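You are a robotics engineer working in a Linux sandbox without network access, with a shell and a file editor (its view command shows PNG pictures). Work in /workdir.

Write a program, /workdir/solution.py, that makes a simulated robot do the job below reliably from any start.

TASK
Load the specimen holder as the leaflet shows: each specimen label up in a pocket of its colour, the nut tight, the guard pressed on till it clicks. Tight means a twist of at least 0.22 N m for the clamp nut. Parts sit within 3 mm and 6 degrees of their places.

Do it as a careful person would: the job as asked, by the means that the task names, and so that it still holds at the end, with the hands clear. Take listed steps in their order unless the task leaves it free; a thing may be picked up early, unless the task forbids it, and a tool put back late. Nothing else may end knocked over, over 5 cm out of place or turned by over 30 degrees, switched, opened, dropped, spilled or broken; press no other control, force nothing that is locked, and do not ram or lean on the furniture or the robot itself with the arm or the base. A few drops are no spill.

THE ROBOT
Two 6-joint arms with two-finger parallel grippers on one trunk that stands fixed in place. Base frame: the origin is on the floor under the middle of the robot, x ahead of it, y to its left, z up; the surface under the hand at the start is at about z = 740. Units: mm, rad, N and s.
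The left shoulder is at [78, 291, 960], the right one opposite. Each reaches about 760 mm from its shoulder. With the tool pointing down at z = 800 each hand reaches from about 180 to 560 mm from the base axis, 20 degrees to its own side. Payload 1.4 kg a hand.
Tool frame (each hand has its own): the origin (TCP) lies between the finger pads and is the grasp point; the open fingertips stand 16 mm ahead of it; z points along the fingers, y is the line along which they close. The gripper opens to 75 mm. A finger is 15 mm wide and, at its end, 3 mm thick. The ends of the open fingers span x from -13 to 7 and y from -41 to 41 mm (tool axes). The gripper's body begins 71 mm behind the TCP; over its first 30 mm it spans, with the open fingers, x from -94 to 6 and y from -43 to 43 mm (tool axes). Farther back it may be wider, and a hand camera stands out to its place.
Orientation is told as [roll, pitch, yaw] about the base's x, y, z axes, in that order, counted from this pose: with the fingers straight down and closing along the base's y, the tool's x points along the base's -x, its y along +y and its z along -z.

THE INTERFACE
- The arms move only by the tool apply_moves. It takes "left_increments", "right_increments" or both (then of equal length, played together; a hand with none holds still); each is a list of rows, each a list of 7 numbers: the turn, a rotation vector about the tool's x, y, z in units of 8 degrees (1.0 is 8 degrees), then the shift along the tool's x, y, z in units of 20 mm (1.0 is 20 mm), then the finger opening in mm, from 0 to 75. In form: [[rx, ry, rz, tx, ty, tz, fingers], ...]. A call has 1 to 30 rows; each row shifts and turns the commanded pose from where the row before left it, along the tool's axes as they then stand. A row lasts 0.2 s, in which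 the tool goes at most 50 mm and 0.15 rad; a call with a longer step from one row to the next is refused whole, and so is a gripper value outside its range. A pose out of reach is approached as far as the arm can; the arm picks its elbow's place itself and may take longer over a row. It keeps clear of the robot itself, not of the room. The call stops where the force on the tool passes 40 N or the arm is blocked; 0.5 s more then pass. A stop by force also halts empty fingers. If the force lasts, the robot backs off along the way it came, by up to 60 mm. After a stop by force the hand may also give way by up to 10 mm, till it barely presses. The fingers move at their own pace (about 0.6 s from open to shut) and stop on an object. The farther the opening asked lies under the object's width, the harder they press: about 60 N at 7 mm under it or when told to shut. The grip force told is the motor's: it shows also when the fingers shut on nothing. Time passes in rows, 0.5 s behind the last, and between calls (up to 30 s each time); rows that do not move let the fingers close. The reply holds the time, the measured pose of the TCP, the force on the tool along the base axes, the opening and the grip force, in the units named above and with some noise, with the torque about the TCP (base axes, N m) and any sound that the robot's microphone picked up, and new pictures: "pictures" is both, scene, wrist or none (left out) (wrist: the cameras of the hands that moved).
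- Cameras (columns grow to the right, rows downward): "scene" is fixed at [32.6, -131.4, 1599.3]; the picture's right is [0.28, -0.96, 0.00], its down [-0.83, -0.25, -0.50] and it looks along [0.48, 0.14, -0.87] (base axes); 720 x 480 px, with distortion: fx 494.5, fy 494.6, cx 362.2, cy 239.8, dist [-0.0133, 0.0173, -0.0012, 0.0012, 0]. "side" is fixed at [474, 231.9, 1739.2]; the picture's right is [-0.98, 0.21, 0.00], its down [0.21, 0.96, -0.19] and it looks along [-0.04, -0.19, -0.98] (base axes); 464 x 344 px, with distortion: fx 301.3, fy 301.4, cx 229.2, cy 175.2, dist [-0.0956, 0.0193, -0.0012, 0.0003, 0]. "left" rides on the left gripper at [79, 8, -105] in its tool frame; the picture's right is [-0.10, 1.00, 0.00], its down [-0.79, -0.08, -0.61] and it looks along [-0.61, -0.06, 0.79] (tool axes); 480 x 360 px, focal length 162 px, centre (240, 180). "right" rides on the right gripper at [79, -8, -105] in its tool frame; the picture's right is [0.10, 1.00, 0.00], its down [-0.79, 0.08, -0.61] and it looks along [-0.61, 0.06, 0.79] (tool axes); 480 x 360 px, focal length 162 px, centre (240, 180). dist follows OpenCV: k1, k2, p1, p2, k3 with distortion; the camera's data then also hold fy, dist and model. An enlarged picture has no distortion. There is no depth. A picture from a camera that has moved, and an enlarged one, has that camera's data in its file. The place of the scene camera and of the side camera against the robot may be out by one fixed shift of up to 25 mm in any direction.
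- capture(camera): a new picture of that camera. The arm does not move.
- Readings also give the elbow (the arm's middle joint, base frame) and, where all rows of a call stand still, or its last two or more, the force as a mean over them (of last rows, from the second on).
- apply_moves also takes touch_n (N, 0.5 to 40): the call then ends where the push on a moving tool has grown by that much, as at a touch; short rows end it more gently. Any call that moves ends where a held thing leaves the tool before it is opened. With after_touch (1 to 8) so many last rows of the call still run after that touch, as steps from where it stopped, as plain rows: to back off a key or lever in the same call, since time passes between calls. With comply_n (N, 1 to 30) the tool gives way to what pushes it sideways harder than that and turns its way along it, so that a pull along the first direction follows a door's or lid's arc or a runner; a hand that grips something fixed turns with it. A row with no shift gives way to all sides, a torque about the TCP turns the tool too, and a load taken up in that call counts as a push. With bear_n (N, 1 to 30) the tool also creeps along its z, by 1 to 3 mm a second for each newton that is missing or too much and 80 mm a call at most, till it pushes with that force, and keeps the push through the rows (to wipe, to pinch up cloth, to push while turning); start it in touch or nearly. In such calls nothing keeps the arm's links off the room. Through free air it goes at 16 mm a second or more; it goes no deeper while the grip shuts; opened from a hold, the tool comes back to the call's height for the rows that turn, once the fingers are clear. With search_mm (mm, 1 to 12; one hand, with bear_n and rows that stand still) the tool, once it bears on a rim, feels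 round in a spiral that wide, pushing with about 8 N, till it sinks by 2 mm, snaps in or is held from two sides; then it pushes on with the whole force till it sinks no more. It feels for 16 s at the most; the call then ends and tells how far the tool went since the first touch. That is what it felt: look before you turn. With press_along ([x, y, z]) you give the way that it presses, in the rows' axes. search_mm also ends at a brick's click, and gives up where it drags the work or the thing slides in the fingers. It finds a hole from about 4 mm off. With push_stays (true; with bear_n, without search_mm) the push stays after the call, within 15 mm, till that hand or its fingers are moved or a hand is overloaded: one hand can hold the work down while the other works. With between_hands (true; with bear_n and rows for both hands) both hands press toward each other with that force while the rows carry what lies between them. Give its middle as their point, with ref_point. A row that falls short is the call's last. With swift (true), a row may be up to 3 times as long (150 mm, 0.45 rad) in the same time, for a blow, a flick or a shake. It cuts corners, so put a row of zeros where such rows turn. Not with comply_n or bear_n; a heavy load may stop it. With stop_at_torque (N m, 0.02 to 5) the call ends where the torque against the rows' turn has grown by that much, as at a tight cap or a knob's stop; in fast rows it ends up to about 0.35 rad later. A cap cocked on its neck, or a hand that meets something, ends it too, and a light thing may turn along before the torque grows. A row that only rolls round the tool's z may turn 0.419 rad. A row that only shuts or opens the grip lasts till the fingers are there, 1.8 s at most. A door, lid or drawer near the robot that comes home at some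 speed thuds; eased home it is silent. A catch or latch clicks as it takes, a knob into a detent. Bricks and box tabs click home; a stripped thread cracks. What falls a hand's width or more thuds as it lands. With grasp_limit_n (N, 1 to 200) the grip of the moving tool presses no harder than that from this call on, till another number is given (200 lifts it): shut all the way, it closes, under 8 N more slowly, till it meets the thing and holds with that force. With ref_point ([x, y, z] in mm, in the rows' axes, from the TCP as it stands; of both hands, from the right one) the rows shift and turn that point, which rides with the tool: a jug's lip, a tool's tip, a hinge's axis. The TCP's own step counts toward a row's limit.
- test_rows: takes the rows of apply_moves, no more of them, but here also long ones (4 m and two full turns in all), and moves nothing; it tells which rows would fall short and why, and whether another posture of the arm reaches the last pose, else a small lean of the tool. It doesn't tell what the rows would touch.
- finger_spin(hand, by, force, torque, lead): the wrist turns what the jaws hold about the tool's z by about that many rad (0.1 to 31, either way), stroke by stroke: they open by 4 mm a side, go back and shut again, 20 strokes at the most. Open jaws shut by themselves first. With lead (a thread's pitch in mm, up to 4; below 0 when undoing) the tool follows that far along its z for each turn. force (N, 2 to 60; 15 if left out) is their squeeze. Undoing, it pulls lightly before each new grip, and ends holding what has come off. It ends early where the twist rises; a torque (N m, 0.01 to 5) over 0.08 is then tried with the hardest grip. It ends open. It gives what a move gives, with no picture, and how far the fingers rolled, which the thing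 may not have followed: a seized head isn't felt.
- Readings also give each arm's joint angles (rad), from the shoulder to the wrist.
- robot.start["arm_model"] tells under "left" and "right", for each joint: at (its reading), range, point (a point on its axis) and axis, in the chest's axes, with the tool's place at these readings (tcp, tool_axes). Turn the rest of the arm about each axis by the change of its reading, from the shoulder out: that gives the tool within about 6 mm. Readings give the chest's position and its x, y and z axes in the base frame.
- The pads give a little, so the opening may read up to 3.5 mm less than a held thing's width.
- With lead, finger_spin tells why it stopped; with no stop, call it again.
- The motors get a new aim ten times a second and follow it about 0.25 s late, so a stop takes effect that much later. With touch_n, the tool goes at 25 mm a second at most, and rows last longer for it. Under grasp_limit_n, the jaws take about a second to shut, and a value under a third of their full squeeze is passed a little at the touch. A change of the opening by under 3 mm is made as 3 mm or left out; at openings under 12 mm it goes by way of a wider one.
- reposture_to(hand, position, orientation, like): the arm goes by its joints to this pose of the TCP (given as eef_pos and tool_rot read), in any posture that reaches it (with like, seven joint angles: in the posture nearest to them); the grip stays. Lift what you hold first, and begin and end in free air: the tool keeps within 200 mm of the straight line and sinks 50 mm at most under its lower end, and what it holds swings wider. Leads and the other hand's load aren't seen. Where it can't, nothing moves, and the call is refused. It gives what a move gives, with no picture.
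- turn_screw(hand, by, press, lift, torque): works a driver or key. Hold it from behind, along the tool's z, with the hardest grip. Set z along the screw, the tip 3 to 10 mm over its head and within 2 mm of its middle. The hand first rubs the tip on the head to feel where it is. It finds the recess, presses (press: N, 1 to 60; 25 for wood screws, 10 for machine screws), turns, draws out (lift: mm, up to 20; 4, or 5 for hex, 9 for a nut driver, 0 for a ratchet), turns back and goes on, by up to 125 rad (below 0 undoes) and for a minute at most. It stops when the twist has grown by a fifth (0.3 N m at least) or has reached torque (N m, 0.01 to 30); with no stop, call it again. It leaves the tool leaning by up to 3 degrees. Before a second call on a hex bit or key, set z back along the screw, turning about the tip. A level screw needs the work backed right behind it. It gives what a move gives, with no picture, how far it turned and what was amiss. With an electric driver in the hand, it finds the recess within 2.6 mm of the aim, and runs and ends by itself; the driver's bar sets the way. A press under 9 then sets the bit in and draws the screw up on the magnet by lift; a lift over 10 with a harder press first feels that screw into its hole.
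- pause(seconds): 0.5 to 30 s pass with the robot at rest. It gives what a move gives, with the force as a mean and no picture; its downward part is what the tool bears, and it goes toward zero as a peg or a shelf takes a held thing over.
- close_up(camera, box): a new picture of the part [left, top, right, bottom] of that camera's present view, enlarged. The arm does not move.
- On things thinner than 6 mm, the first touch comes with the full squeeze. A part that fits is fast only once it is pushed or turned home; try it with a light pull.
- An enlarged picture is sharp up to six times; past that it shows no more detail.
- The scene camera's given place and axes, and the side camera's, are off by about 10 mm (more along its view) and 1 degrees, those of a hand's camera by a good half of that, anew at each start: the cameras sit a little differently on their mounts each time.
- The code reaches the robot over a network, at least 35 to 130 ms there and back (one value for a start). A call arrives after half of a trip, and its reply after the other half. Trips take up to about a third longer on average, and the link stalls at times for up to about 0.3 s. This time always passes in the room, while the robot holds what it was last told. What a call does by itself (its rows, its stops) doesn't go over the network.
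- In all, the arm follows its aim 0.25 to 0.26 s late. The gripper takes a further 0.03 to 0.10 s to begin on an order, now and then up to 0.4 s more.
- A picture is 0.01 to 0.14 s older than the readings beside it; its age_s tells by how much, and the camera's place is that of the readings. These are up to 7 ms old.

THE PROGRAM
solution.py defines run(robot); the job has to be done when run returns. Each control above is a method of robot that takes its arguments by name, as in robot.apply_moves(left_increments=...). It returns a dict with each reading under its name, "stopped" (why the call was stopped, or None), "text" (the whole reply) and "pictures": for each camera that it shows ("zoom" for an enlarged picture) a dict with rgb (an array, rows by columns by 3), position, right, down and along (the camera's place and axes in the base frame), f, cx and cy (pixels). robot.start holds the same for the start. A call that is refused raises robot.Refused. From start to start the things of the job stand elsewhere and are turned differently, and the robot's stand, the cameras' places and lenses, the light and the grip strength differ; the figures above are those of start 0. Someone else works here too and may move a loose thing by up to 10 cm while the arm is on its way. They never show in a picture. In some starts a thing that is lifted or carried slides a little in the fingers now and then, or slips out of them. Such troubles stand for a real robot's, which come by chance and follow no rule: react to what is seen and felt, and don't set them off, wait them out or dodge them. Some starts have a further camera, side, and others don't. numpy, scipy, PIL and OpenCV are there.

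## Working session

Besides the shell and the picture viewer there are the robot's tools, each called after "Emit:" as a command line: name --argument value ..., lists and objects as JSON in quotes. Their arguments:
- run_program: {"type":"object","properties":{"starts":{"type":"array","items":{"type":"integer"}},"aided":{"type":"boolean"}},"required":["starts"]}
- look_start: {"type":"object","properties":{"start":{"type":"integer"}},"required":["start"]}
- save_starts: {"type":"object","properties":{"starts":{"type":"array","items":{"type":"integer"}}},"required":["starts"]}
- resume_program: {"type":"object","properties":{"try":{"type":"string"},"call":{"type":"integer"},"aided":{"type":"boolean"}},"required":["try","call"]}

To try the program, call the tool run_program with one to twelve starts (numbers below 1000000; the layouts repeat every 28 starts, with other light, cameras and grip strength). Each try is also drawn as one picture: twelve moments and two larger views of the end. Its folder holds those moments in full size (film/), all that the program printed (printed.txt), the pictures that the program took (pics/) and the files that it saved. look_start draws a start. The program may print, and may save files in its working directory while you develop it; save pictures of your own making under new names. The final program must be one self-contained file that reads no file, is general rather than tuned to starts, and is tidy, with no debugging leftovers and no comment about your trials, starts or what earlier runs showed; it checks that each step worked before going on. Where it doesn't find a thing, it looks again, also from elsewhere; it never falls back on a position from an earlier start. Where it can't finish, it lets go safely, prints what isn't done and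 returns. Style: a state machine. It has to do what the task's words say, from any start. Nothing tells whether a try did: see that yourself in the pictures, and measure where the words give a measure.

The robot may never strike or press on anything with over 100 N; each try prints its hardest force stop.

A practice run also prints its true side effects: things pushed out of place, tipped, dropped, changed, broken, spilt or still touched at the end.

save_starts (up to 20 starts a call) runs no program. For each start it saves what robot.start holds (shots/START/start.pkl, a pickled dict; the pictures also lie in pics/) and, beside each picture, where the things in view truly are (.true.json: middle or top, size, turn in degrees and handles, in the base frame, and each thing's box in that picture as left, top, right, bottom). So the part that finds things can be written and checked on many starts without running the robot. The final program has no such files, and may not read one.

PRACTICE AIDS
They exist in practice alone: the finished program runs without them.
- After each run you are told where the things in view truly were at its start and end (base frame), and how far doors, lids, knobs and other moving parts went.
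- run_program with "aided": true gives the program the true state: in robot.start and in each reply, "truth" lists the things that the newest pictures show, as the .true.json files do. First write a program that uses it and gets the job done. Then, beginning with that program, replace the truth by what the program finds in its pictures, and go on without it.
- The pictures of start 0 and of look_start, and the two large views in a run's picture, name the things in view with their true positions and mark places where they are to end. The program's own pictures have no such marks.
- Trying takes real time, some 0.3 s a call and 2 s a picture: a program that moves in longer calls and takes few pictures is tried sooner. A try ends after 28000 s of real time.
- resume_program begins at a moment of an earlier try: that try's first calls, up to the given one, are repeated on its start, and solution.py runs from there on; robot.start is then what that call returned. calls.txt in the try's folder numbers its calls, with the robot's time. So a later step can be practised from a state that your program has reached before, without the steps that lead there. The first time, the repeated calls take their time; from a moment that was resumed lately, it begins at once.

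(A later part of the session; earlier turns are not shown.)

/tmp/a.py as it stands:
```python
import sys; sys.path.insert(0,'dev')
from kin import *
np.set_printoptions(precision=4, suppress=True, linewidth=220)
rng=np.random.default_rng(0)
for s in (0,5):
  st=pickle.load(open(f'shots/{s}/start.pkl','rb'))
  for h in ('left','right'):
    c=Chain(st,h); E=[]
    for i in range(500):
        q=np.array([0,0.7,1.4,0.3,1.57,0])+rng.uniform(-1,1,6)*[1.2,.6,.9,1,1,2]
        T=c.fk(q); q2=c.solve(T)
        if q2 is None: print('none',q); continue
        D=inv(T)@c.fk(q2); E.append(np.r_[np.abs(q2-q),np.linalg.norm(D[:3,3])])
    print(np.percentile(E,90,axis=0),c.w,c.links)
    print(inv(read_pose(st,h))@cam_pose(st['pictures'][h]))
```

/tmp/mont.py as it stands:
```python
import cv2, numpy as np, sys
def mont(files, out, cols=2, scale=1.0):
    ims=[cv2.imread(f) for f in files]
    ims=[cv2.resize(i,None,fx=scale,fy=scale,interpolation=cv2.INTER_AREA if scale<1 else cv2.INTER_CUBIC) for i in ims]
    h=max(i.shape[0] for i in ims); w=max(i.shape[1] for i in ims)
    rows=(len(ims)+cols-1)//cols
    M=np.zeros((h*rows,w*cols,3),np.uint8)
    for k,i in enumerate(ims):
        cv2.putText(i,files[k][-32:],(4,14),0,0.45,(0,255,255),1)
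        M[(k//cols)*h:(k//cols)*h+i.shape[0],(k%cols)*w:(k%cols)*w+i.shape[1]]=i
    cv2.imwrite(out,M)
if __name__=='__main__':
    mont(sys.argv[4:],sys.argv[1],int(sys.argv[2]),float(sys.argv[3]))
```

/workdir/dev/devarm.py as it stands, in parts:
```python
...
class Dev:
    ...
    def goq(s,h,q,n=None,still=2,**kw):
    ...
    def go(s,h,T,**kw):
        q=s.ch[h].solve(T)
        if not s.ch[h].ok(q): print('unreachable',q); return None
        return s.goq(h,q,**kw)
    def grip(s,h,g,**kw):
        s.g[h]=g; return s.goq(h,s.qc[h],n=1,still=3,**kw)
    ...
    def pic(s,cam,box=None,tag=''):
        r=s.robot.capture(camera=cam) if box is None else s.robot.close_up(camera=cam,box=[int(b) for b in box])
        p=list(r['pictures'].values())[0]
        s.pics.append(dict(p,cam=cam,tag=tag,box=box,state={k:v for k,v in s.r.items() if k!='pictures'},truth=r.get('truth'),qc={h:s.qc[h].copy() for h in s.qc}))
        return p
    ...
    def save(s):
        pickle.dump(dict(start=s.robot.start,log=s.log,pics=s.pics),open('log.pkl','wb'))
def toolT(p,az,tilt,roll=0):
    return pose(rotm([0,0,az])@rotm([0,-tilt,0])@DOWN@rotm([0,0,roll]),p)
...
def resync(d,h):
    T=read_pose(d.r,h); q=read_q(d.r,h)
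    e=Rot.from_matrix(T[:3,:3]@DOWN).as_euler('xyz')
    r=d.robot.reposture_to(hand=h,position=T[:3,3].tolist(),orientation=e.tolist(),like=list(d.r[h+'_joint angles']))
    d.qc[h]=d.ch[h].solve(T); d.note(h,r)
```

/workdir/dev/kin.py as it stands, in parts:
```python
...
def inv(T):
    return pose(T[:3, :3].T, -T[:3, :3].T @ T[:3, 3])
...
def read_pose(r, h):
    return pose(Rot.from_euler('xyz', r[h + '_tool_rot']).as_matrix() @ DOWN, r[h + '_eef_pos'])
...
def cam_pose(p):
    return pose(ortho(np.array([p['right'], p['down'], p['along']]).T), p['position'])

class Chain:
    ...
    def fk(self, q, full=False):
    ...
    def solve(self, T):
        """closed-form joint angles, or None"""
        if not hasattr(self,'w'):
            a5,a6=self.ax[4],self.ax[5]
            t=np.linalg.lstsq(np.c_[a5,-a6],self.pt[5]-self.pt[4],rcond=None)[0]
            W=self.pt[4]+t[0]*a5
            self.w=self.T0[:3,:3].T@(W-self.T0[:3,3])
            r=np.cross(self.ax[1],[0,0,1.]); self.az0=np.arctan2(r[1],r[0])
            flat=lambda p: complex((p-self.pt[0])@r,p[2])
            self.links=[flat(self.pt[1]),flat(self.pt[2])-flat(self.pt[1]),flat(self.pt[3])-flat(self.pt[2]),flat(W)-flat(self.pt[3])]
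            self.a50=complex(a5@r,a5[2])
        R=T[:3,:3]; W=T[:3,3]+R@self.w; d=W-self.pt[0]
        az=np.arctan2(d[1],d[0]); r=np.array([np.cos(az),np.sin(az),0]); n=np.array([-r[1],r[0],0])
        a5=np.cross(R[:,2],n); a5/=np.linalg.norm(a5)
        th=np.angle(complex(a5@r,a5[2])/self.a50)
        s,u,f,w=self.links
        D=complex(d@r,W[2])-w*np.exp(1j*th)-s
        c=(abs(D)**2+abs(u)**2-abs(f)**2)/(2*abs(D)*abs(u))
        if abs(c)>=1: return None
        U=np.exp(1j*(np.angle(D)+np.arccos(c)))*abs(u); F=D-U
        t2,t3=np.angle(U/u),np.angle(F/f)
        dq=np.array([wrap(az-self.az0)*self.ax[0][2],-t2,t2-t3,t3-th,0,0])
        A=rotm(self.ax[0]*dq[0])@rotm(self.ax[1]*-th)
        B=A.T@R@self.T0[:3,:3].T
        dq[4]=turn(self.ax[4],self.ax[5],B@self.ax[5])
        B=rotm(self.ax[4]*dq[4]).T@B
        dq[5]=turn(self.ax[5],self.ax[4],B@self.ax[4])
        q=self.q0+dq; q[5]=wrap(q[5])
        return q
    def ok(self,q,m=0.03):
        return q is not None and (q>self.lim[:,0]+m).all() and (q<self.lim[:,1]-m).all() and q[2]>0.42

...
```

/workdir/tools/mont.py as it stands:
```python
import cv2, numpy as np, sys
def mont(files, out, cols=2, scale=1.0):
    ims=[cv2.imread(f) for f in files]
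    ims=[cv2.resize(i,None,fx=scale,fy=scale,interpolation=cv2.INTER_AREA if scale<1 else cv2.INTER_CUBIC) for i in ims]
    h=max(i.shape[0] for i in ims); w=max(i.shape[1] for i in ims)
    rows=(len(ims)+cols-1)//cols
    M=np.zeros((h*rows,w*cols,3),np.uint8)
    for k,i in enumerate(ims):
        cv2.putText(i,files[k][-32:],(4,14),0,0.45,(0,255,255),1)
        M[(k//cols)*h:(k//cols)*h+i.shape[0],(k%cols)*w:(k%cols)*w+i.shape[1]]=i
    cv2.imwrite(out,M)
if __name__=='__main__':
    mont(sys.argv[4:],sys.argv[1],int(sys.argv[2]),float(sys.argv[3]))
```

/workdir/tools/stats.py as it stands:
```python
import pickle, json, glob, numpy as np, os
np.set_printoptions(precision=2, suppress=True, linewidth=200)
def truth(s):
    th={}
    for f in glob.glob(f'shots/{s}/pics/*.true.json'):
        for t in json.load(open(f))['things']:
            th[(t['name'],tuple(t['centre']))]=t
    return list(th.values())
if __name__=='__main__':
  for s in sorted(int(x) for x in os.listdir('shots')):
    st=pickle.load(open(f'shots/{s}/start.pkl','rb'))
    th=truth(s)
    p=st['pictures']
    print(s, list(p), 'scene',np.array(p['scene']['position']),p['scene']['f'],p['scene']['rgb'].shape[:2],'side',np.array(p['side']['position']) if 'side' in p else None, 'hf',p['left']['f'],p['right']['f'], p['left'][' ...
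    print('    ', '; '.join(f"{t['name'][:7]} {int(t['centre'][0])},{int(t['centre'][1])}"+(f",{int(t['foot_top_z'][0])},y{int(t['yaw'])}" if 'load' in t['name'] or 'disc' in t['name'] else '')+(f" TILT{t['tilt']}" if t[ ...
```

```bash
cd /workdir; sed -i 's/self.a50=complex(a5@r,a5\[2\])/self.a50=complex(a5@r,a5[2])*np.sign(np.cross(self.T0[:3,2],self.ax[1])@a5)/' dev/kin.py; sed -i "s/print('none',q); continue/continue/; /cam_pose/d" /tmp/a.py; python3 /tmp/a.py | cut -c1-80
cat > /tmp/e.py <<'EOF'
def run(robot):
    d=Dev(robot); rad=np.radians; S=robot.start
    rng=np.random.default_rng(1)
    try:
        for h in ('left','right'): resync(d,h)
        park={'left':toolT([250,520,960],0.8,0),'right':toolT([250,-480,960],-0.7,0)}
        for h,o in (('left','right'),('right','left')):
            d.go(o,park[o]); d.grip(h,0)
            n=0
            while n<32:
                b=d.ch[h].pt[0]
                p=np.array([rng.uniform(330,640),rng.uniform(-50,250) if h=='left' else rng.uniform(-250,50),rng.uniform(850,930)])
                az=np.arctan2(p[1]-b[1],p[0]-b[0])
                T=toolT(p,az+rng.uniform(-.6,.6),rad(rng.uniform(-15,45)),rng.uniform(-1.5,1.5)*(n%2))
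                q=d.ch[h].solve(T)
                if not d.ch[h].ok(q,0.08) or (T@[79,0,-105,1])[2]<870: continue
                if min(d.ch[h].fk(d.qc[h]+(q-d.qc[h])*k/10)[2,3] for k in range(11))<835: continue
                d.goq(h,q,still=3); d.pic(h,tag='cal'); n+=1
                if n%4==0:
                    d.goq(h,q+rng.choice([-1,1],6)*[.03,.04,.04,.05,.05,.05],still=3); d.pic(h,tag='cal')
            d.grip(h,75); d.go(h,park[h])
        # the left camera looks at the right hand
        for roll in (0,rad(90)):
            d.go('right',toolT([350,-60,900],0,0,roll))
            d.go('left',toolT([350,130,950],rad(-90),rad(40),0))
            for g in (75,30):
                d.grip('right',g); d.pic('left',tag='hand'); d.pic('left',[140,80,340,230],tag='hand')
    finally:
        d.save()
EOF
cat dev/kin.py dev/devarm.py /tmp/e.py > solution.py
```

```text
[0.0001 0.0002 0.0003 0.0002 0.0001 0.0001 0.0506] [ -43.9603    0.0194 -166.265
[0.     0.0001 0.0001 0.0002 0.     0.0001 0.0292] [ -43.9936    0.0213 -166.362
[0.     0.     0.0001 0.0001 0.     0.0001 0.0271] [ -44.0229    0.0219 -166.258
[0.0001 0.0003 0.0005 0.0003 0.0001 0.0001 0.0683] [ -44.017     0.0132 -166.269
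```

Emit:
run_program --starts '[0,7]' --aided true

```text
start 0: the simulator could not run this start; take another

start 7: the simulator could not run this start; take another
```

```bash
cd /workdir; R=$(ls -d runs/* | tail -1); cat $R/printed.txt | cut -c1-250 | head; ls $R/pics/*.png | tail -8
```

```text
runs/008_start7/pics/174_right.png
runs/008_start7/pics/176_right.png
runs/008_start7/pics/178_right.png
runs/008_start7/pics/181_right.png
runs/008_start7/pics/183_right.png
runs/008_start7/pics/185_right.png
runs/008_start7/pics/187_right.png
runs/008_start7/pics/189_right.png
```

```bash
cd /workdir; ls runs/008_start0 runs/008_start7; ls runs/008_start0/pics/*.png | wc -l; tail -3 runs/008_start0/calls.txt runs/008_start7/calls.txt; cat runs/008_start7/pics/189_right.json; echo; python3 - <<'EOF'
import sys,json; sys.path.insert(0,'dev')
from kin import *
st=pickle.load(open('shots/7/start.pkl','rb'))
M=inv(read_pose(st,'right'))@cam_pose(st['pictures']['right'])
print('last TCP',(cam_pose(json.load(open('runs/008_start7/pics/189_right.json')))@inv(M))[:3,3])
EOF
cat > dev/watch.py <<'EOF'
import threading as _th, os as _os, sys as _sys, traceback as _tb
def _watchdog(limit):
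    main=_th.current_thread().ident
    def fire():
        print('WATCHDOG'); _tb.print_stack(_sys._current_frames()[main],file=_sys.stdout); _sys.stdout.flush(); _os._exit(3)
    t=_th.Timer(limit,fire); t.daemon=True; t.start()
EOF
```

```text
runs/008_start0:
pics
printed.txt
solution.py

runs/008_start7:
pics
printed.txt
solution.py
79
{"position": [461.4, -118.9, 927.9], "right": [-0.8709, -0.3758, -0.3167], "down": [-0.4745, 0.4758, 0.7405], "along": [-0.1276, 0.7953, -0.5927], "f": 161.5, "cx": 240.0, "cy": 180.0, "age_s": 0.048}
last TCP [444.80625764 -14.03268282 849.87805757]tail: option used in invalid context -- 3
```

```bash
cd /workdir; cat > dev/watch.py <<'EOF'
import threading as _th, ctypes as _ct
class Watchdog(BaseException):
    pass
def _watchdog(limit):
    main=_th.current_thread().ident
    t=_th.Timer(limit,lambda: _ct.pythonapi.PyThreadState_SetAsyncExc(_ct.c_ulong(main),_ct.py_object(Watchdog))); t.daemon=True; t.start()
    return t
EOF
python3 - <<'EOF'
exec(open('/workdir/dev/watch.py').read())
_watchdog(0.5)
try:
    while True: pass
except Watchdog: print('watchdog ok')
EOF
python3 - <<'EOF'
import cv2, numpy as np
P='/workdir/runs/007_start0/pics/'
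a=cv2.imread('/workdir/runs/002_start0/pics/006_zoom.png')[60:440,110:590]
cv2.imwrite('/tmp/m1.png',cv2.resize(a,None,fx=2.4,fy=2.4,interpolation=cv2.INTER_CUBIC))
EOF
```

```text
watchdog ok
```

View /tmp/m1.png

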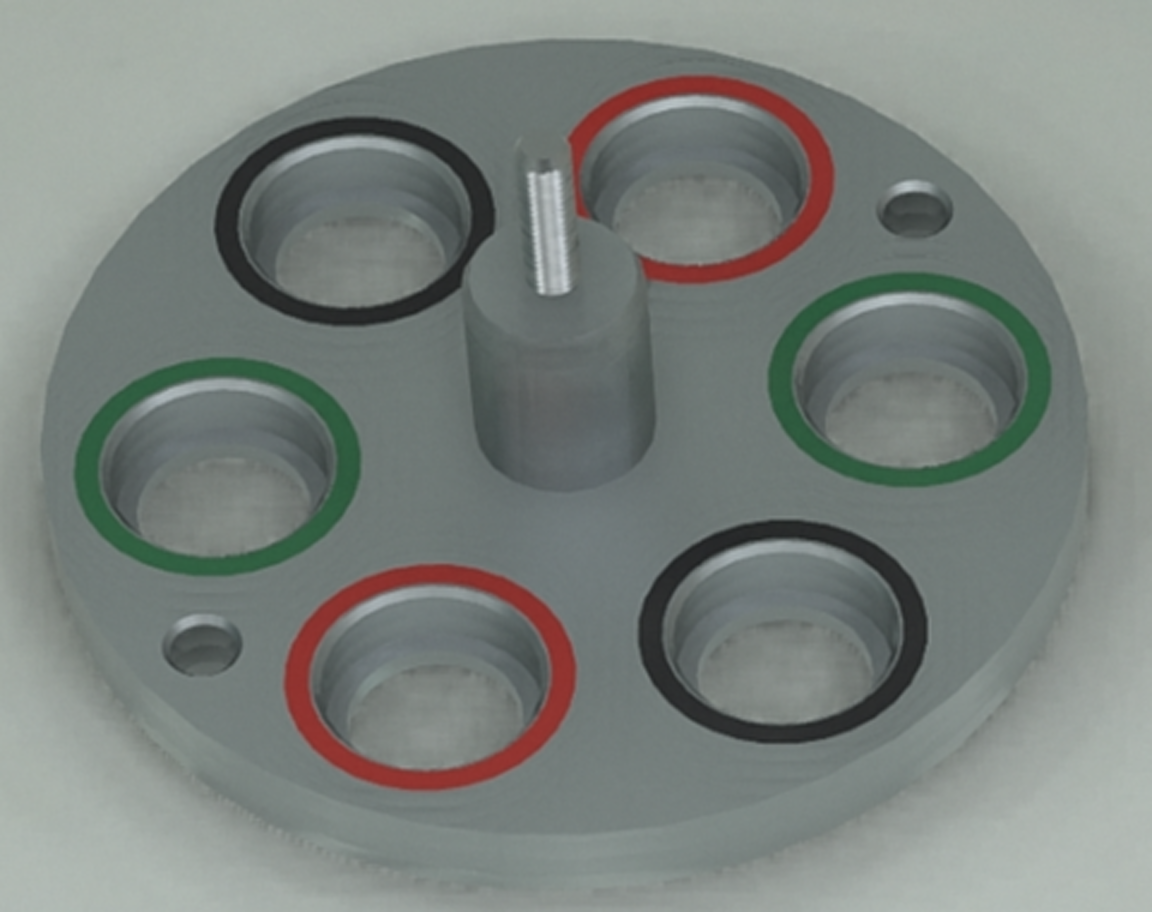

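```bash
cd /workdir; python3 - <<'EOF'
import cv2, numpy as np, json
P='runs/007_start0/pics/'
ims=[]
for n,g in (('005',75),('008',50),('012',30),('015',10),('018',0)):
    a=cv2.imread(P+n+'_zoom.png'); j=json.load(open(P+n+'_zoom.json'))
    m=(cv2.GaussianBlur(a,(0,0),0.7).mean(2)<85).astype(np.uint8)
    m[:100]=0
    for v in (135,145,160,180,220,260,300):
        d=np.flatnonzero(np.diff(m[v])); print(g,v,d.tolist(),end=' | ')
    print(j['f'],j['cx'],j['cy'])
a=cv2.imread(P+'005_zoom.png')
ims=[cv2.resize(a[100:220,20:120],None,fx=5,fy=5,interpolation=cv2.INTER_CUBIC),cv2.resize(a[125:245,325:425],None,fx=5,fy=5,interpolation=cv2.INTER_CUBIC)]
o=np.hstack(ims); o=(255*(o/255.)**0.55).astype(np.uint8)
cv2.imwrite('/tmp/m1.png',o)
EOF
python3 tools/mont.py /tmp/m2.png 4 0.75 shots/{1,2,3,4}/pics/000_left.png shots/{1,2,3,4}/pics/000_right.png shots/{8,9,10,11}/pics/000_right.png
```

```text
75 135 [47, 84] | 75 145 [37, 85, 357, 369] | 75 160 [21, 84, 352, 380] | 75 180 [81, 239, 263, 348, 395] | 75 220 [75, 194, 196, 197, 308, 310, 316, 346, 430, 444, 469] | 75 260 [68, 149, 473] | 75 300 [60, 146, 334, 346] | 484.5 240.0 210.0
50 135 [103, 130] | 50 145 [95, 130, 311, 327] | 50 160 [82, 129, 308, 336] | 50 180 [60, 127, 239, 261, 305, 348] | 50 220 [122, 195, 380, 444, 469] | 50 260 [115, 149, 150, 151, 418] | 50 300 [108, 146, 456] | 484.5 240.0 210.0
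30 135 [146, 166, 277, 287] | 30 145 [139, 166, 275, 292] | 30 160 [129, 165, 272, 299] | 30 180 [112, 163, 240, 261, 270, 309] | 30 220 [11, 64, 159, 197, 338, 444, 470] | 30 260 [15, 372] | 30 300 [406] | 484.5 240.0 210.0
10 135 [187, 203, 240, 252] | 10 145 [182, 202, 239, 256] | 10 160 [173, 201, 237, 262] | 10 180 [161, 199, 235, 269] | 10 220 [11, 120, 308, 310, 315, 444, 470] | 10 260 [78, 366] | 10 300 [37, 355] | 484.5 240.0 210.0
0 135 [212, 230] | 0 145 [207, 233] | 0 160 [200, 238] | 0 180 [190, 261] | 0 220 [11, 154, 309, 310, 315, 444, 470] | 0 260 [115, 366] | 0 300 [46, 52, 78, 334] | 484.5 240.0 210.0
```

View /tmp/m1.png

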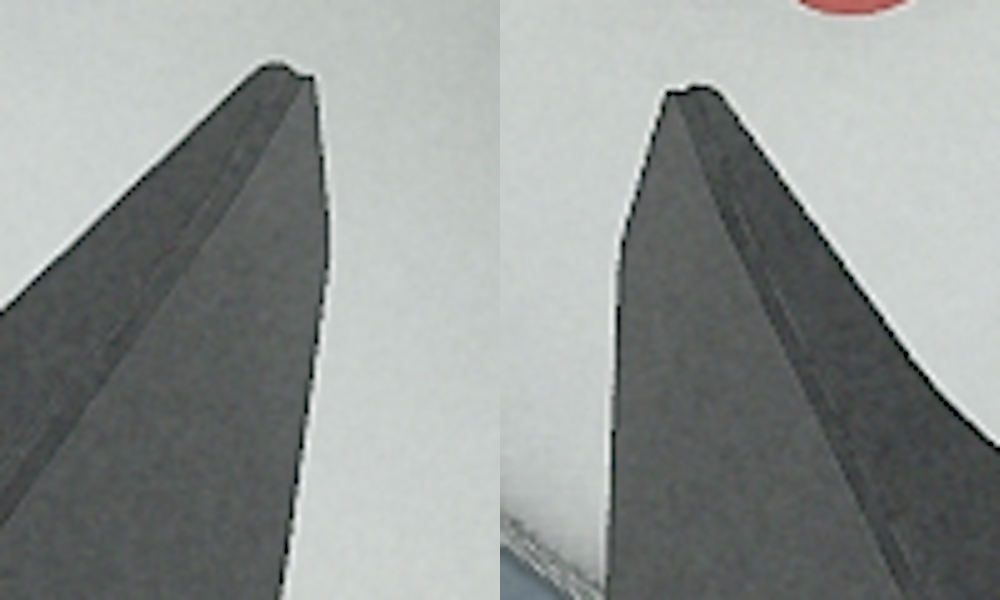

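View /tmp/m2.png

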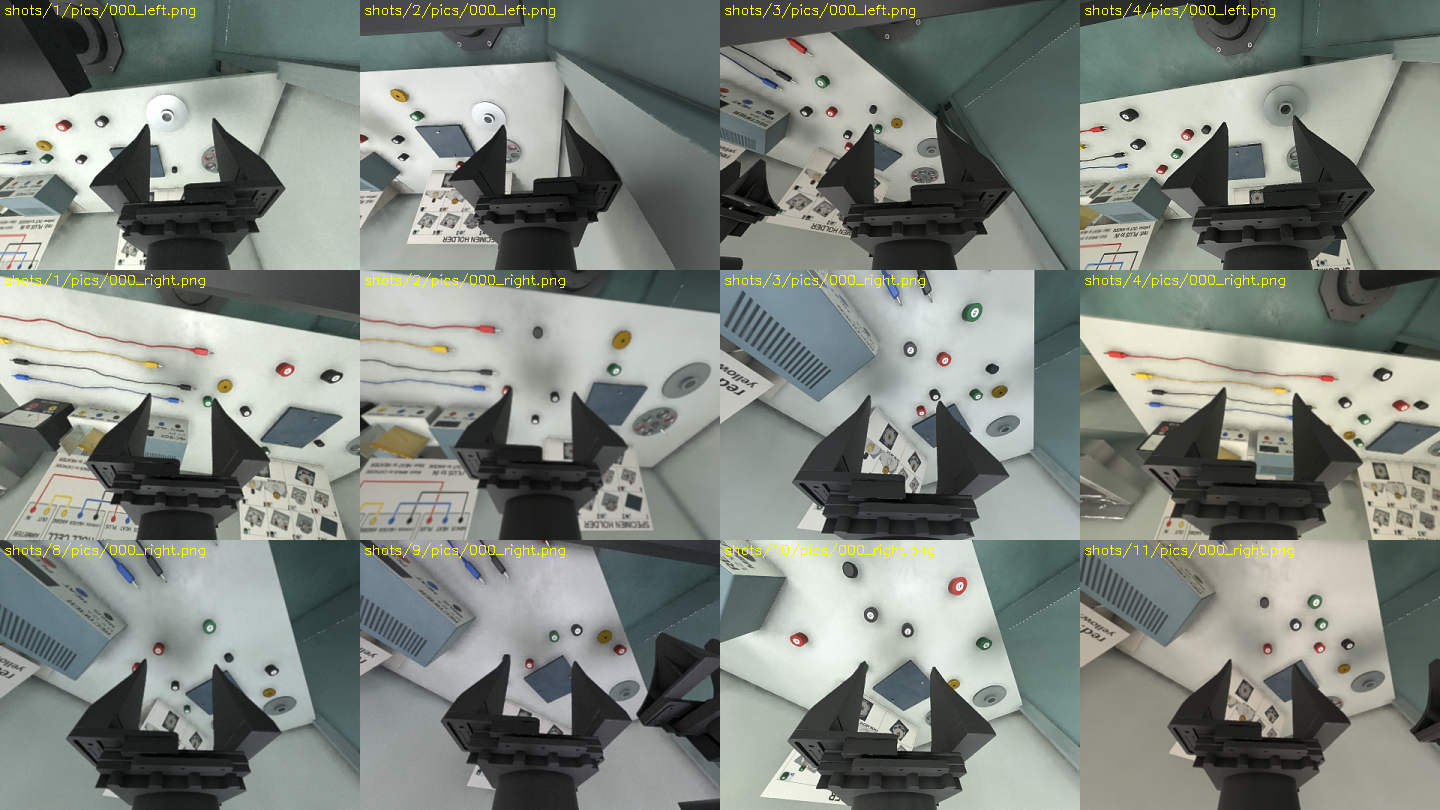

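```bash
cd /workdir; mkdir -p src; cat > src/a_geometry.py <<'EOF'
import time

import cv2
import numpy as np
from scipy.optimize import least_squares, linear_sum_assignment
from scipy.spatial.transform import Rotation

# ----------------------------------------------------------------------------
# Geometry helpers (mm, rad; poses are 4 x 4 matrices)
# ----------------------------------------------------------------------------

UP = np.array([0.0, 0.0, 1.0])
POINTING_DOWN = np.diag([-1.0, 1.0, -1.0])
rad = np.radians
norm = np.linalg.norm


def rotm(vector):
    return cv2.Rodrigues(np.asarray(vector, float))[0]


def rotv(matrix):
    return Rotation.from_matrix(matrix).as_rotvec()


def pose(rotation=None, position=None):
    T = np.eye(4)
    if rotation is not None:
        T[:3, :3] = rotation
    if position is not None:
        T[:3, 3] = position
    return T


def inv(T):
    return pose(T[:3, :3].T, -T[:3, :3].T @ T[:3, 3])


def carry(T, points):
    return np.asarray(points, float) @ T[:3, :3].T + T[:3, 3]


def shifted(T, offset):
    return pose(T[:3, :3], T[:3, 3] + offset)


def turned(T, vector, about):
    R = rotm(vector)
    return pose(R, about - R @ about) @ T


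def standing(x, y, z, yaw=0.0):
    return pose(rotm([0, 0, yaw]), [x, y, z])


def from_axes(axes, position):
    u, _, vt = np.linalg.svd(np.array(axes, float).T)
    return pose(u @ vt, position)


def unit(v):
    return np.asarray(v, float) / max(norm(v), 1e-12)


def wrap(angle, period=2 * np.pi):
    return (angle + period / 2) % period - period / 2


def heading(v):
    return np.arctan2(v[1], v[0])


def yaw_of(T):
    return heading(T[:3, 0])


def lean_of(T):
    return np.arccos(np.clip(T[2, 2], -1, 1))


def angle_about(axis, a, b):
    return np.arctan2(axis @ np.cross(a, b), a @ b - (a @ axis) * (b @ axis))


def swing(a, b):
    """Rotation vector of the shortest turn from direction a to direction b."""
    c = np.cross(a, b)
    return unit(c) * np.arctan2(norm(c), a @ b)


def between(A, B, s):
    R = A[:3, :3] @ rotm(s * rotv(A[:3, :3].T @ B[:3, :3]))
    return pose(R, (1 - s) * A[:3, 3] + s * B[:3, 3])


EOF
cat > src/c_vision.py <<'EOF'
# ----------------------------------------------------------------------------
# Pictures, and fitting an outline to them
# ----------------------------------------------------------------------------

LUM, RED, GREEN, GOLD = range(4)
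CHANNELS = np.array([[0.33, 0.34, 0.33], [1, -0.6, -0.4], [-1.2, 1.2, 0], [0.5, 0.5, -1]], np.float32)


class View:
    """A picture with its lens, and T, the best estimate of the camera's pose."""

    def __init__(self, picture, white=None):
        self.rgb = np.asarray(picture["rgb"], np.float32)
        self.height, self.width = self.rgb.shape[:2]
        self.f = np.array([picture["f"], picture.get("fy", picture["f"])])
        self.centre = np.array([picture["cx"], picture["cy"]]) - 0.5
        self.dist = np.array(picture["dist"], float) if picture.get("dist") is not None else np.zeros(5)
        self.told = from_axes([picture["right"], picture["down"], picture["along"]], picture["position"])
        self.T = self.told.copy()
        self.white = self.table_colour() if white is None else white
        self.hidden = np.zeros((self.height, self.width), np.uint8)
        self.maps = (self.rgb / self.white) @ CHANNELS.T
        smooth = cv2.GaussianBlur(self.maps, (0, 0), 0.9)
        self.gx = cv2.Sobel(smooth, cv2.CV_32F, 1, 0) / 8
        self.gy = cv2.Sobel(smooth, cv2.CV_32F, 0, 1) / 8

    def table_colour(self):
        pixels = self.rgb[::3, ::3].reshape(-1, 3)
        level = pixels.mean(1)
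        bright = (level >= np.percentile(level, 70)) & (level <= np.percentile(level, 95))
        return np.maximum(np.median(pixels[bright], 0), 1.0)

    def image(self, points):
        """Pixels of points given in the camera's frame."""
        xy = points[..., :2] / np.maximum(points[..., 2:], 1.0)
        if self.dist.any():
            k1, k2, p1, p2, k3 = self.dist
            x, y = xy[..., 0], xy[..., 1]
            r2 = np.minimum(x * x + y * y, 1.5)
            k = 1 + r2 * (k1 + r2 * (k2 + r2 * k3))
            xy = np.stack([x * k + 2 * p1 * x * y + p2 * (r2 + 2 * x * x),
                           y * k + p1 * (r2 + 2 * y * y) + 2 * p2 * x * y], -1)
        return xy * self.f + self.centre

    def project(self, points):
        return self.image(carry(inv(self.T), points))

    def bearing(self, pixel):
        """Unit direction of a pixel in the camera's frame."""
        xy = (np.asarray(pixel, float) - self.centre) / self.f
        for _ in range(8 if self.dist.any() else 0):
            xy = xy + (pixel - self.image(np.append(xy, 1.0))) / self.f
        return unit(np.append(xy, 1.0))

    def at_height(self, pixel, z):
        ray = self.T[:3, :3] @ self.bearing(pixel)
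        return self.T[:3, 3] + ray * (z - self.T[2, 3]) / min(ray[2], -0.02)

    def shows(self, pixels, border=2):
        u, v = np.rint(pixels[..., 0]).astype(int), np.rint(pixels[..., 1]).astype(int)
        inside = (u >= border) & (u < self.width - border) & (v >= border) & (v < self.height - border)
        return inside & (self.hidden[v.clip(0, self.height - 1), u.clip(0, self.width - 1)] == 0)

    def cover(self, points, mask, grow=0.0):
        """Paints the convex outline of points (camera frame) into a mask."""
        pixels = self.image(points).clip(-4000, 4000).astype(np.float32)
        hull = np.rint(cv2.convexHull(pixels) * 8).astype(np.int32)
        cv2.fillConvexPoly(mask, hull, 1, shift=3)
        if grow >= 0.5:
            cv2.polylines(mask, [hull], True, 1, int(round(2 * grow)), shift=3)
        return mask


def sample(layers, pixels):
    pixels = np.asarray(pixels, np.float32)
    return cv2.remap(layers, pixels[..., 0], pixels[..., 1], cv2.INTER_LINEAR, borderMode=cv2.BORDER_REPLICATE)


def circle(radius, z, centre=(0.0, 0.0), count=24):
    a = np.arange(count) * 2 * np.pi / count
    return np.stack([centre[0] + radius * np.cos(a), centre[1] + radius * np.sin(a), np.full(count, float(z))], 1)


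class Outline:
    """The edges of a body as seen from the point eye, in the body's frame.

    Each sample is a row: point (3), tangent (3), outward direction (3), the channel that
    shows the edge, and the sign of that channel's step outward (0: either).
    """

    def __init__(self, eye):
        self.eye, self.rows, self.solids = eye, [], []

    def add(self, points, tangent, outward, channel, sign):
        columns = [np.broadcast_to(c, (len(points), 3)) for c in (points, tangent, outward)]
        self.rows.append(np.hstack(columns + [np.tile([channel, sign], (len(points), 1))]))

    def ring(self, radius, z, channel, sign, centre=(0.0, 0.0), count=40, side=None):
        """A level circle; side keeps its "near" or its "far" arc alone."""
        outward = circle(1.0, 0.0, count=count)
        points = circle(radius, z, centre, count)
        facing = (outward * (self.eye - points)).sum(1) / norm(self.eye - points, axis=1)
        keep = {None: np.ones(count, bool), "near": facing > 0.05, "far": facing < -0.05}[side]
        self.add(points[keep], np.cross(UP, outward[keep]), outward[keep], channel, sign)

    def line(self, a, b, outward, channel, sign, count=8):
        a, b = np.asarray(a, float), np.asarray(b, float)
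        self.add(a + np.outer((np.arange(count) + 0.5) / count, b - a), unit(b - a), outward, channel, sign)

    def flanks(self, radius, low, high, channel, sign, centre=(0.0, 0.0), count=6):
        """The two straight edges of an upright cylinder's silhouette."""
        to_eye = self.eye[:2] - centre
        if norm(to_eye) > 1.5 * radius:
            for way in (-1, 1):
                a = heading(to_eye) + way * np.arccos(radius / norm(to_eye))
                outward = np.array([np.cos(a), np.sin(a), 0.0])
                foot = np.append(centre, 0.0) + radius * outward
                self.line(foot + low * UP, foot + high * UP, outward, channel, sign, count)

    def solid(self, radius, low, high, centre=(0.0, 0.0)):
        """An upright cylinder that hides the edges behind it."""
        self.solids.append((np.asarray(centre, float), radius - 0.3, low + 0.3, high - 0.3))

    def visible(self):
        rows = np.vstack(self.rows)
        points, seen = rows[:, :3], np.ones(len(rows), bool)
        ray = self.eye - points
        rise = np.where(np.abs(ray[:, 2]) < 1e-6, 1e-6, ray[:, 2])
        for centre, radius, low, high in self.solids:
            t = np.sort([(low - points[:, 2]) / rise, (high - points[:, 2]) / rise], 0).clip(0, 1)
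            offset = points[:, :2] - centre
            nearest = np.clip(-(offset * ray[:, :2]).sum(1) / ((ray[:, :2] ** 2).sum(1) + 1e-9), t[0], t[1])
            seen &= (t[1] <= t[0]) | (norm(offset + nearest[:, None] * ray[:, :2], axis=1) > radius)
        return rows[seen]


class Fit:
    """Fits a body's outline to a picture. T is the body's pose in the camera's frame."""

    STEP = 0.006

    def __init__(self, view, shape, T):
        self.view, self.shape, self.T = view, shape, T.copy()
        self.support, self.count, self.info = 0.0, 0, np.zeros((6, 6))

    def lay_out(self):
        outline = Outline(inv(self.T)[:3, 3])
        self.shape(outline)
        rows = outline.visible()
        here, along, out = (self.view.image(carry(self.T, rows[:, :3] + 0.05 * d))
                            for d in (0, rows[:, 3:6], rows[:, 6:9]))
        normal = (along - here)[:, ::-1] * [1, -1]
        normal /= norm(normal, axis=1)[:, None] + 1e-12
        normal *= np.where((normal * (out - here)).sum(1) < 0, -1, 1)[:, None]
        return rows, here, normal

    def slope(self, rows, pixels, normal):
        """Steepness, with the expected sign, at pixels (samples x places x 2)."""
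        pick = np.arange(len(rows)), slice(None), rows[:, 9].astype(int)
        g = sample(self.view.gx, pixels)[pick] * normal[:, :1] + sample(self.view.gy, pixels)[pick] * normal[:, 1:]
        return np.where(rows[:, 10:] == 0, 0.6 * np.abs(g), g * rows[:, 10:]) * self.view.shows(pixels)

    def slide(self, reach):
        """Moves the body across the line of sight, by up to reach pixels, to its best match."""
        rows, pixels, normal = self.lay_out()
        keep = slice(None, None, 1 + len(rows) // 160)
        steps = np.arange(-reach, reach + 0.1, max(1.0, min(2.0, reach / 20), reach / 60))
        shifts = np.stack(np.meshgrid(steps, steps), -1).reshape(-1, 2)
        g = self.slope(rows[keep], pixels[keep, None] + shifts, normal[keep])
        score = np.tanh(g.clip(0) / 0.025).mean(0).reshape(len(steps), -1)
        best = shifts[np.argmax(cv2.GaussianBlur(score, (0, 0), 0.8))]
        middle = carry(self.T, rows[:, :3].mean(0))
        aim = self.view.bearing(self.view.image(middle) + best)
        self.T = pose(rotm(swing(unit(middle), aim))) @ self.T
        return self

    def candidates(self, rows, pixels, normal, reach):
        """The three steepest edges along each sample's normal: offsets and strengths."""
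        offsets = np.arange(-reach - 1, reach + 1.1, 0.5)
        tangent = normal[:, ::-1] * [1, -1]
        g = np.mean([self.slope(rows, (pixels + s * tangent)[:, None] + offsets[:, None] * normal[:, None], normal)
                     for s in (-1.5, 0, 1.5)], 0)
        a, b, c = g[:, :-2], g[:, 1:-1], g[:, 2:]
        peaks = np.where((b > a) & (b >= c) & (b > self.STEP), b, 0.0)
        places = offsets[1:-1] + 0.25 * (a - c) / np.minimum(a - 2 * b + c, -1e-9)
        top = np.argsort(-peaks, 1)[:, :3]
        return np.take_along_axis(places, top, 1), np.take_along_axis(peaks, top, 1)

    def refine(self, sigmas, reaches=(10, 5, 3), prior=None):
        """Robust least squares. sigmas bound the turn and shift from the prior, in the body's axes."""
        prior = self.T.copy() if prior is None else prior
        stiffness = np.diag(1 / np.square(sigmas))
        for reach in reaches:
            rows, pixels, normal = self.lay_out()
            shown = self.view.shows(pixels)
            rows, pixels, normal = rows[shown], pixels[shown], normal[shown]
            self.count = len(rows)
            if self.count < 10:
                self.support = 0.0
                return self
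            places, strength = self.candidates(rows, pixels, normal, reach)
            trust = np.tanh(strength / 0.02) * np.sqrt(strength / (strength[:, :1] + 1e-9))

            def offset(T):
                return ((self.view.image(carry(T, rows[:, :3])) - pixels) * normal).sum(1)

            for scale in np.geomspace(0.6 * reach, max(0.6, 0.15 * reach), 5):
                now = offset(self.T)
                miss = places - now[:, None]
                weights = trust / (1 + (miss / scale) ** 2) ** 2
                best = np.arange(len(rows)), weights.argmax(1)
                miss, weight = miss[best], weights[best] / (scale ** 2 + 0.5)
                J = np.stack([(offset(self.T @ pose(rotm(d[:3]), d[3:])) - now) / 1e-4 for d in 1e-4 * np.eye(6)], 1)
                away = inv(prior) @ self.T
                self.info = J.T @ (J * weight[:, None])
                step = np.linalg.solve(self.info + stiffness, J.T @ (weight * miss)
                                       - stiffness @ np.append(rotv(away[:3, :3]), away[:3, 3]))
                self.T = self.T @ pose(rotm(step[:3]), step[3:])
            self.rows, self.found = rows, (np.abs(miss) < 1.3) & (strength[best] > 0)
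            self.miss, self.edges = miss, pixels + places[best][:, None] * normal
            self.support = float(self.found.mean())
        return self


EOF
cat > dev/off.py <<'EOF'
import sys, json, glob, pickle, os
for _f in sorted(glob.glob('/workdir/src/*.py')):
    exec(compile(open(_f).read(), _f, 'exec'))
np.set_printoptions(precision=2, suppress=True, linewidth=200)
def load(png):
    p=json.load(open(png[:-4]+'.json')); p['rgb']=cv2.imread(png)[:,:,::-1].copy(); return p
def truth(s):
    th={}
    for f in glob.glob(f'/workdir/shots/{s}/pics/*.true.json')+glob.glob(f'/workdir/shots/{(s+28) if s<28 else s-28}/pics/*.true.json'):
        for t in json.load(open(f))['things']:
            if not any(n==t['name'] and norm(np.subtract(c,t['centre']))<5 for n,c in th): th[(t['name'],tuple(t['centre']))]=t
    return list(th.values())
def draw(view,fits,k=2,gamma=0.7):
    im=(255*(view.rgb[:,:,::-1]/255.)**gamma).astype(np.uint8); im=np.ascontiguousarray(im)
    im[view.hidden>0]=(im[view.hidden>0]*0.75+np.array([60,0,0])).astype(np.uint8)
    im=cv2.resize(im,None,fx=k,fy=k,interpolation=cv2.INTER_CUBIC)
    for f in fits:
        if not hasattr(f,'rows'): continue
        uv=view.image(carry(f.T,f.rows[:,:3]))
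        for p,ok in zip(uv,f.found):
            cv2.circle(im,tuple(np.rint(((p+0.5)*k-0.5)*8).astype(int)),int(4+3*k),(255,255,0) if ok else (255,0,255),-1,cv2.LINE_AA,3)
    return im
def sheet(ims,out='/tmp/m1.png',cols=3):
    h=max(i.shape[0] for i in ims); w=max(i.shape[1] for i in ims); rows=(len(ims)+cols-1)//cols
    M=np.zeros((h*rows,w*cols,3),np.uint8)
    for k,i in enumerate(ims): M[(k//cols)*h:(k//cols)*h+i.shape[0],(k%cols)*w:(k%cols)*w+i.shape[1]]=i
    cv2.imwrite(out,M)
def free_fit(items, make, p0, names, rounds=4, reach=6):
    """items: list of (view,T); make(p)->shape. fits shared params and poses"""
    p=np.array(p0,float); Ts=[T for _,T in items]
    for rnd in range(rounds):
        data=[]
        for (v,_),T in zip(items,Ts):
            f=Fit(v,make(p),T); o=Outline(inv(T)[:3,3]); make(p)(o); allr=np.vstack(o.rows)
            rows,px,n=f.lay_out(); idx=np.array([np.argmin(np.abs(allr-r).sum(1)) for r in rows]); sh=v.shows(px)
            pl,st=f.candidates(rows,px,n,max(2,reach/(1+rnd))); b=np.argmax(st/(1+(pl/3)**2),1); pl=pl[np.arange(len(b)),b]; st=st[np.arange(len(b)),b]
            k=sh&(st>0); data.append((idx[k],(px+pl[:,None]*n)[k],n[k],o.eye,len(allr)))
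        def res(x):
            out=[]
            for i,((v,_),T,(idx,e,n,eye,L)) in enumerate(zip(items,Ts,data)):
                d=x[len(p)+6*i:][:6]; o=Outline(eye); make(x[:len(p)])(o); allr=np.vstack(o.rows)
                if len(allr)!=L: return np.full(sum(len(q[0])+6 for q in data)+len(p),10.)
                out+= [((v.image(carry(T@pose(rotm(d[:3]),d[3:]),allr[idx,:3]))-e)*n).sum(1), d*[1,1,1,.01,.01,.01]]
            return np.concatenate(out+[(x[:len(p)]-p0)*0.05])
        s=least_squares(res,np.r_[p,np.zeros(6*len(items))],loss='cauchy',f_scale=0.6,x_scale='jac',max_nfev=30); p=s.x[:len(p)]
        Ts=[T@pose(rotm(d[:3]),d[3:]) for T,d in zip(Ts,s.x[len(p):].reshape(-1,6))]
    print(', '.join(f'{n}={x:.2f}' for n,x in zip(names.split(),p)),'med res',np.median(np.abs(s.fun)).round(2))
    return p,Ts
EOF
cat > /tmp/a.py <<'EOF'
exec(open('dev/off.py').read())
def disc(p):
    R,ri,ro,h,rp,hp,rs,rh,Rh=p
    def shape(o):
        for k in range(6):
            a=rad(30+60*k); c=R*np.array([np.cos(a),np.sin(a)])
            ch,s=[(GREEN,1),(LUM,-1),(RED,1)][k%3]
            o.ring(ri,h,ch,s,c); o.ring(ro,h,ch,-s,c)
        o.ring(75,h,LUM,1,side='far',count=80); o.ring(75,h,LUM,0,side='near',count=80)
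        o.flanks(rp,h+3,hp-2,LUM,0); o.ring(rp,hp,LUM,0); o.ring(rp,h,LUM,0,side='near');o.ring(rs,68,LUM,0,side='far',count=16); o.flanks(rs,hp+2,66,LUM,0)
        for s in (-1,1): o.ring(rh,h,LUM,0,(s*Rh,0),16)
        o.solid(rp,h,hp); o.solid(rs,hp,68)
    return shape
items=[];ims=[]
for f in ['002_start0/pics/006','002_start0/pics/008','007_start0/pics/072']:
    v=View(load('runs/'+f+'_zoom.png'))
    best=None
    p0=[46,17.5,20.5,12,12.5,42,4,5.5,62]
    for yaw in range(0,180,15):
      for sc in (0.9,1,1.1,1.2):
        T=inv(v.T)@standing(743,151,740,rad(yaw)); 
        if '072' in f: T[:3,3]=v.bearing([240,170])*norm(T[:3,3])
        elif sc!=1: continue
        T[:3,3]*=sc
        F=Fit(v,disc(p0),T).slide(100).refine([.2,.2,.3,30,30,30],(16,10,6,3))
        if best is None or F.support>best[0].support: best=F,yaw
    print(best[0].support,best[1],np.degrees(yaw_of(v.T@best[0].T))); items.append((v,best[0].T))
p,Ts=free_fit(items,disc,p0,'R ri ro h rp hp rs rh Rh',6,10)
sheet([draw(v,[Fit(v,disc(p),T).refine([1e-4]*6,(3,))],1.4 if i!=1 else 2) for i,((v,_),T) in enumerate(zip(items,Ts))],cols=2)
EOF
timeout 500 python3 /tmp/a.py
```

```text
0.2367601246105919 75 76.86198241048868
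0.45156482861400893 150 146.2035426936824
0.35358255451713394 90 85.4386564606017
R=48.02, ri=16.42, ro=19.42, h=14.52, rp=12.38, hp=44.31, rs=2.80, rh=5.20, Rh=62.16 med res 0.24
```

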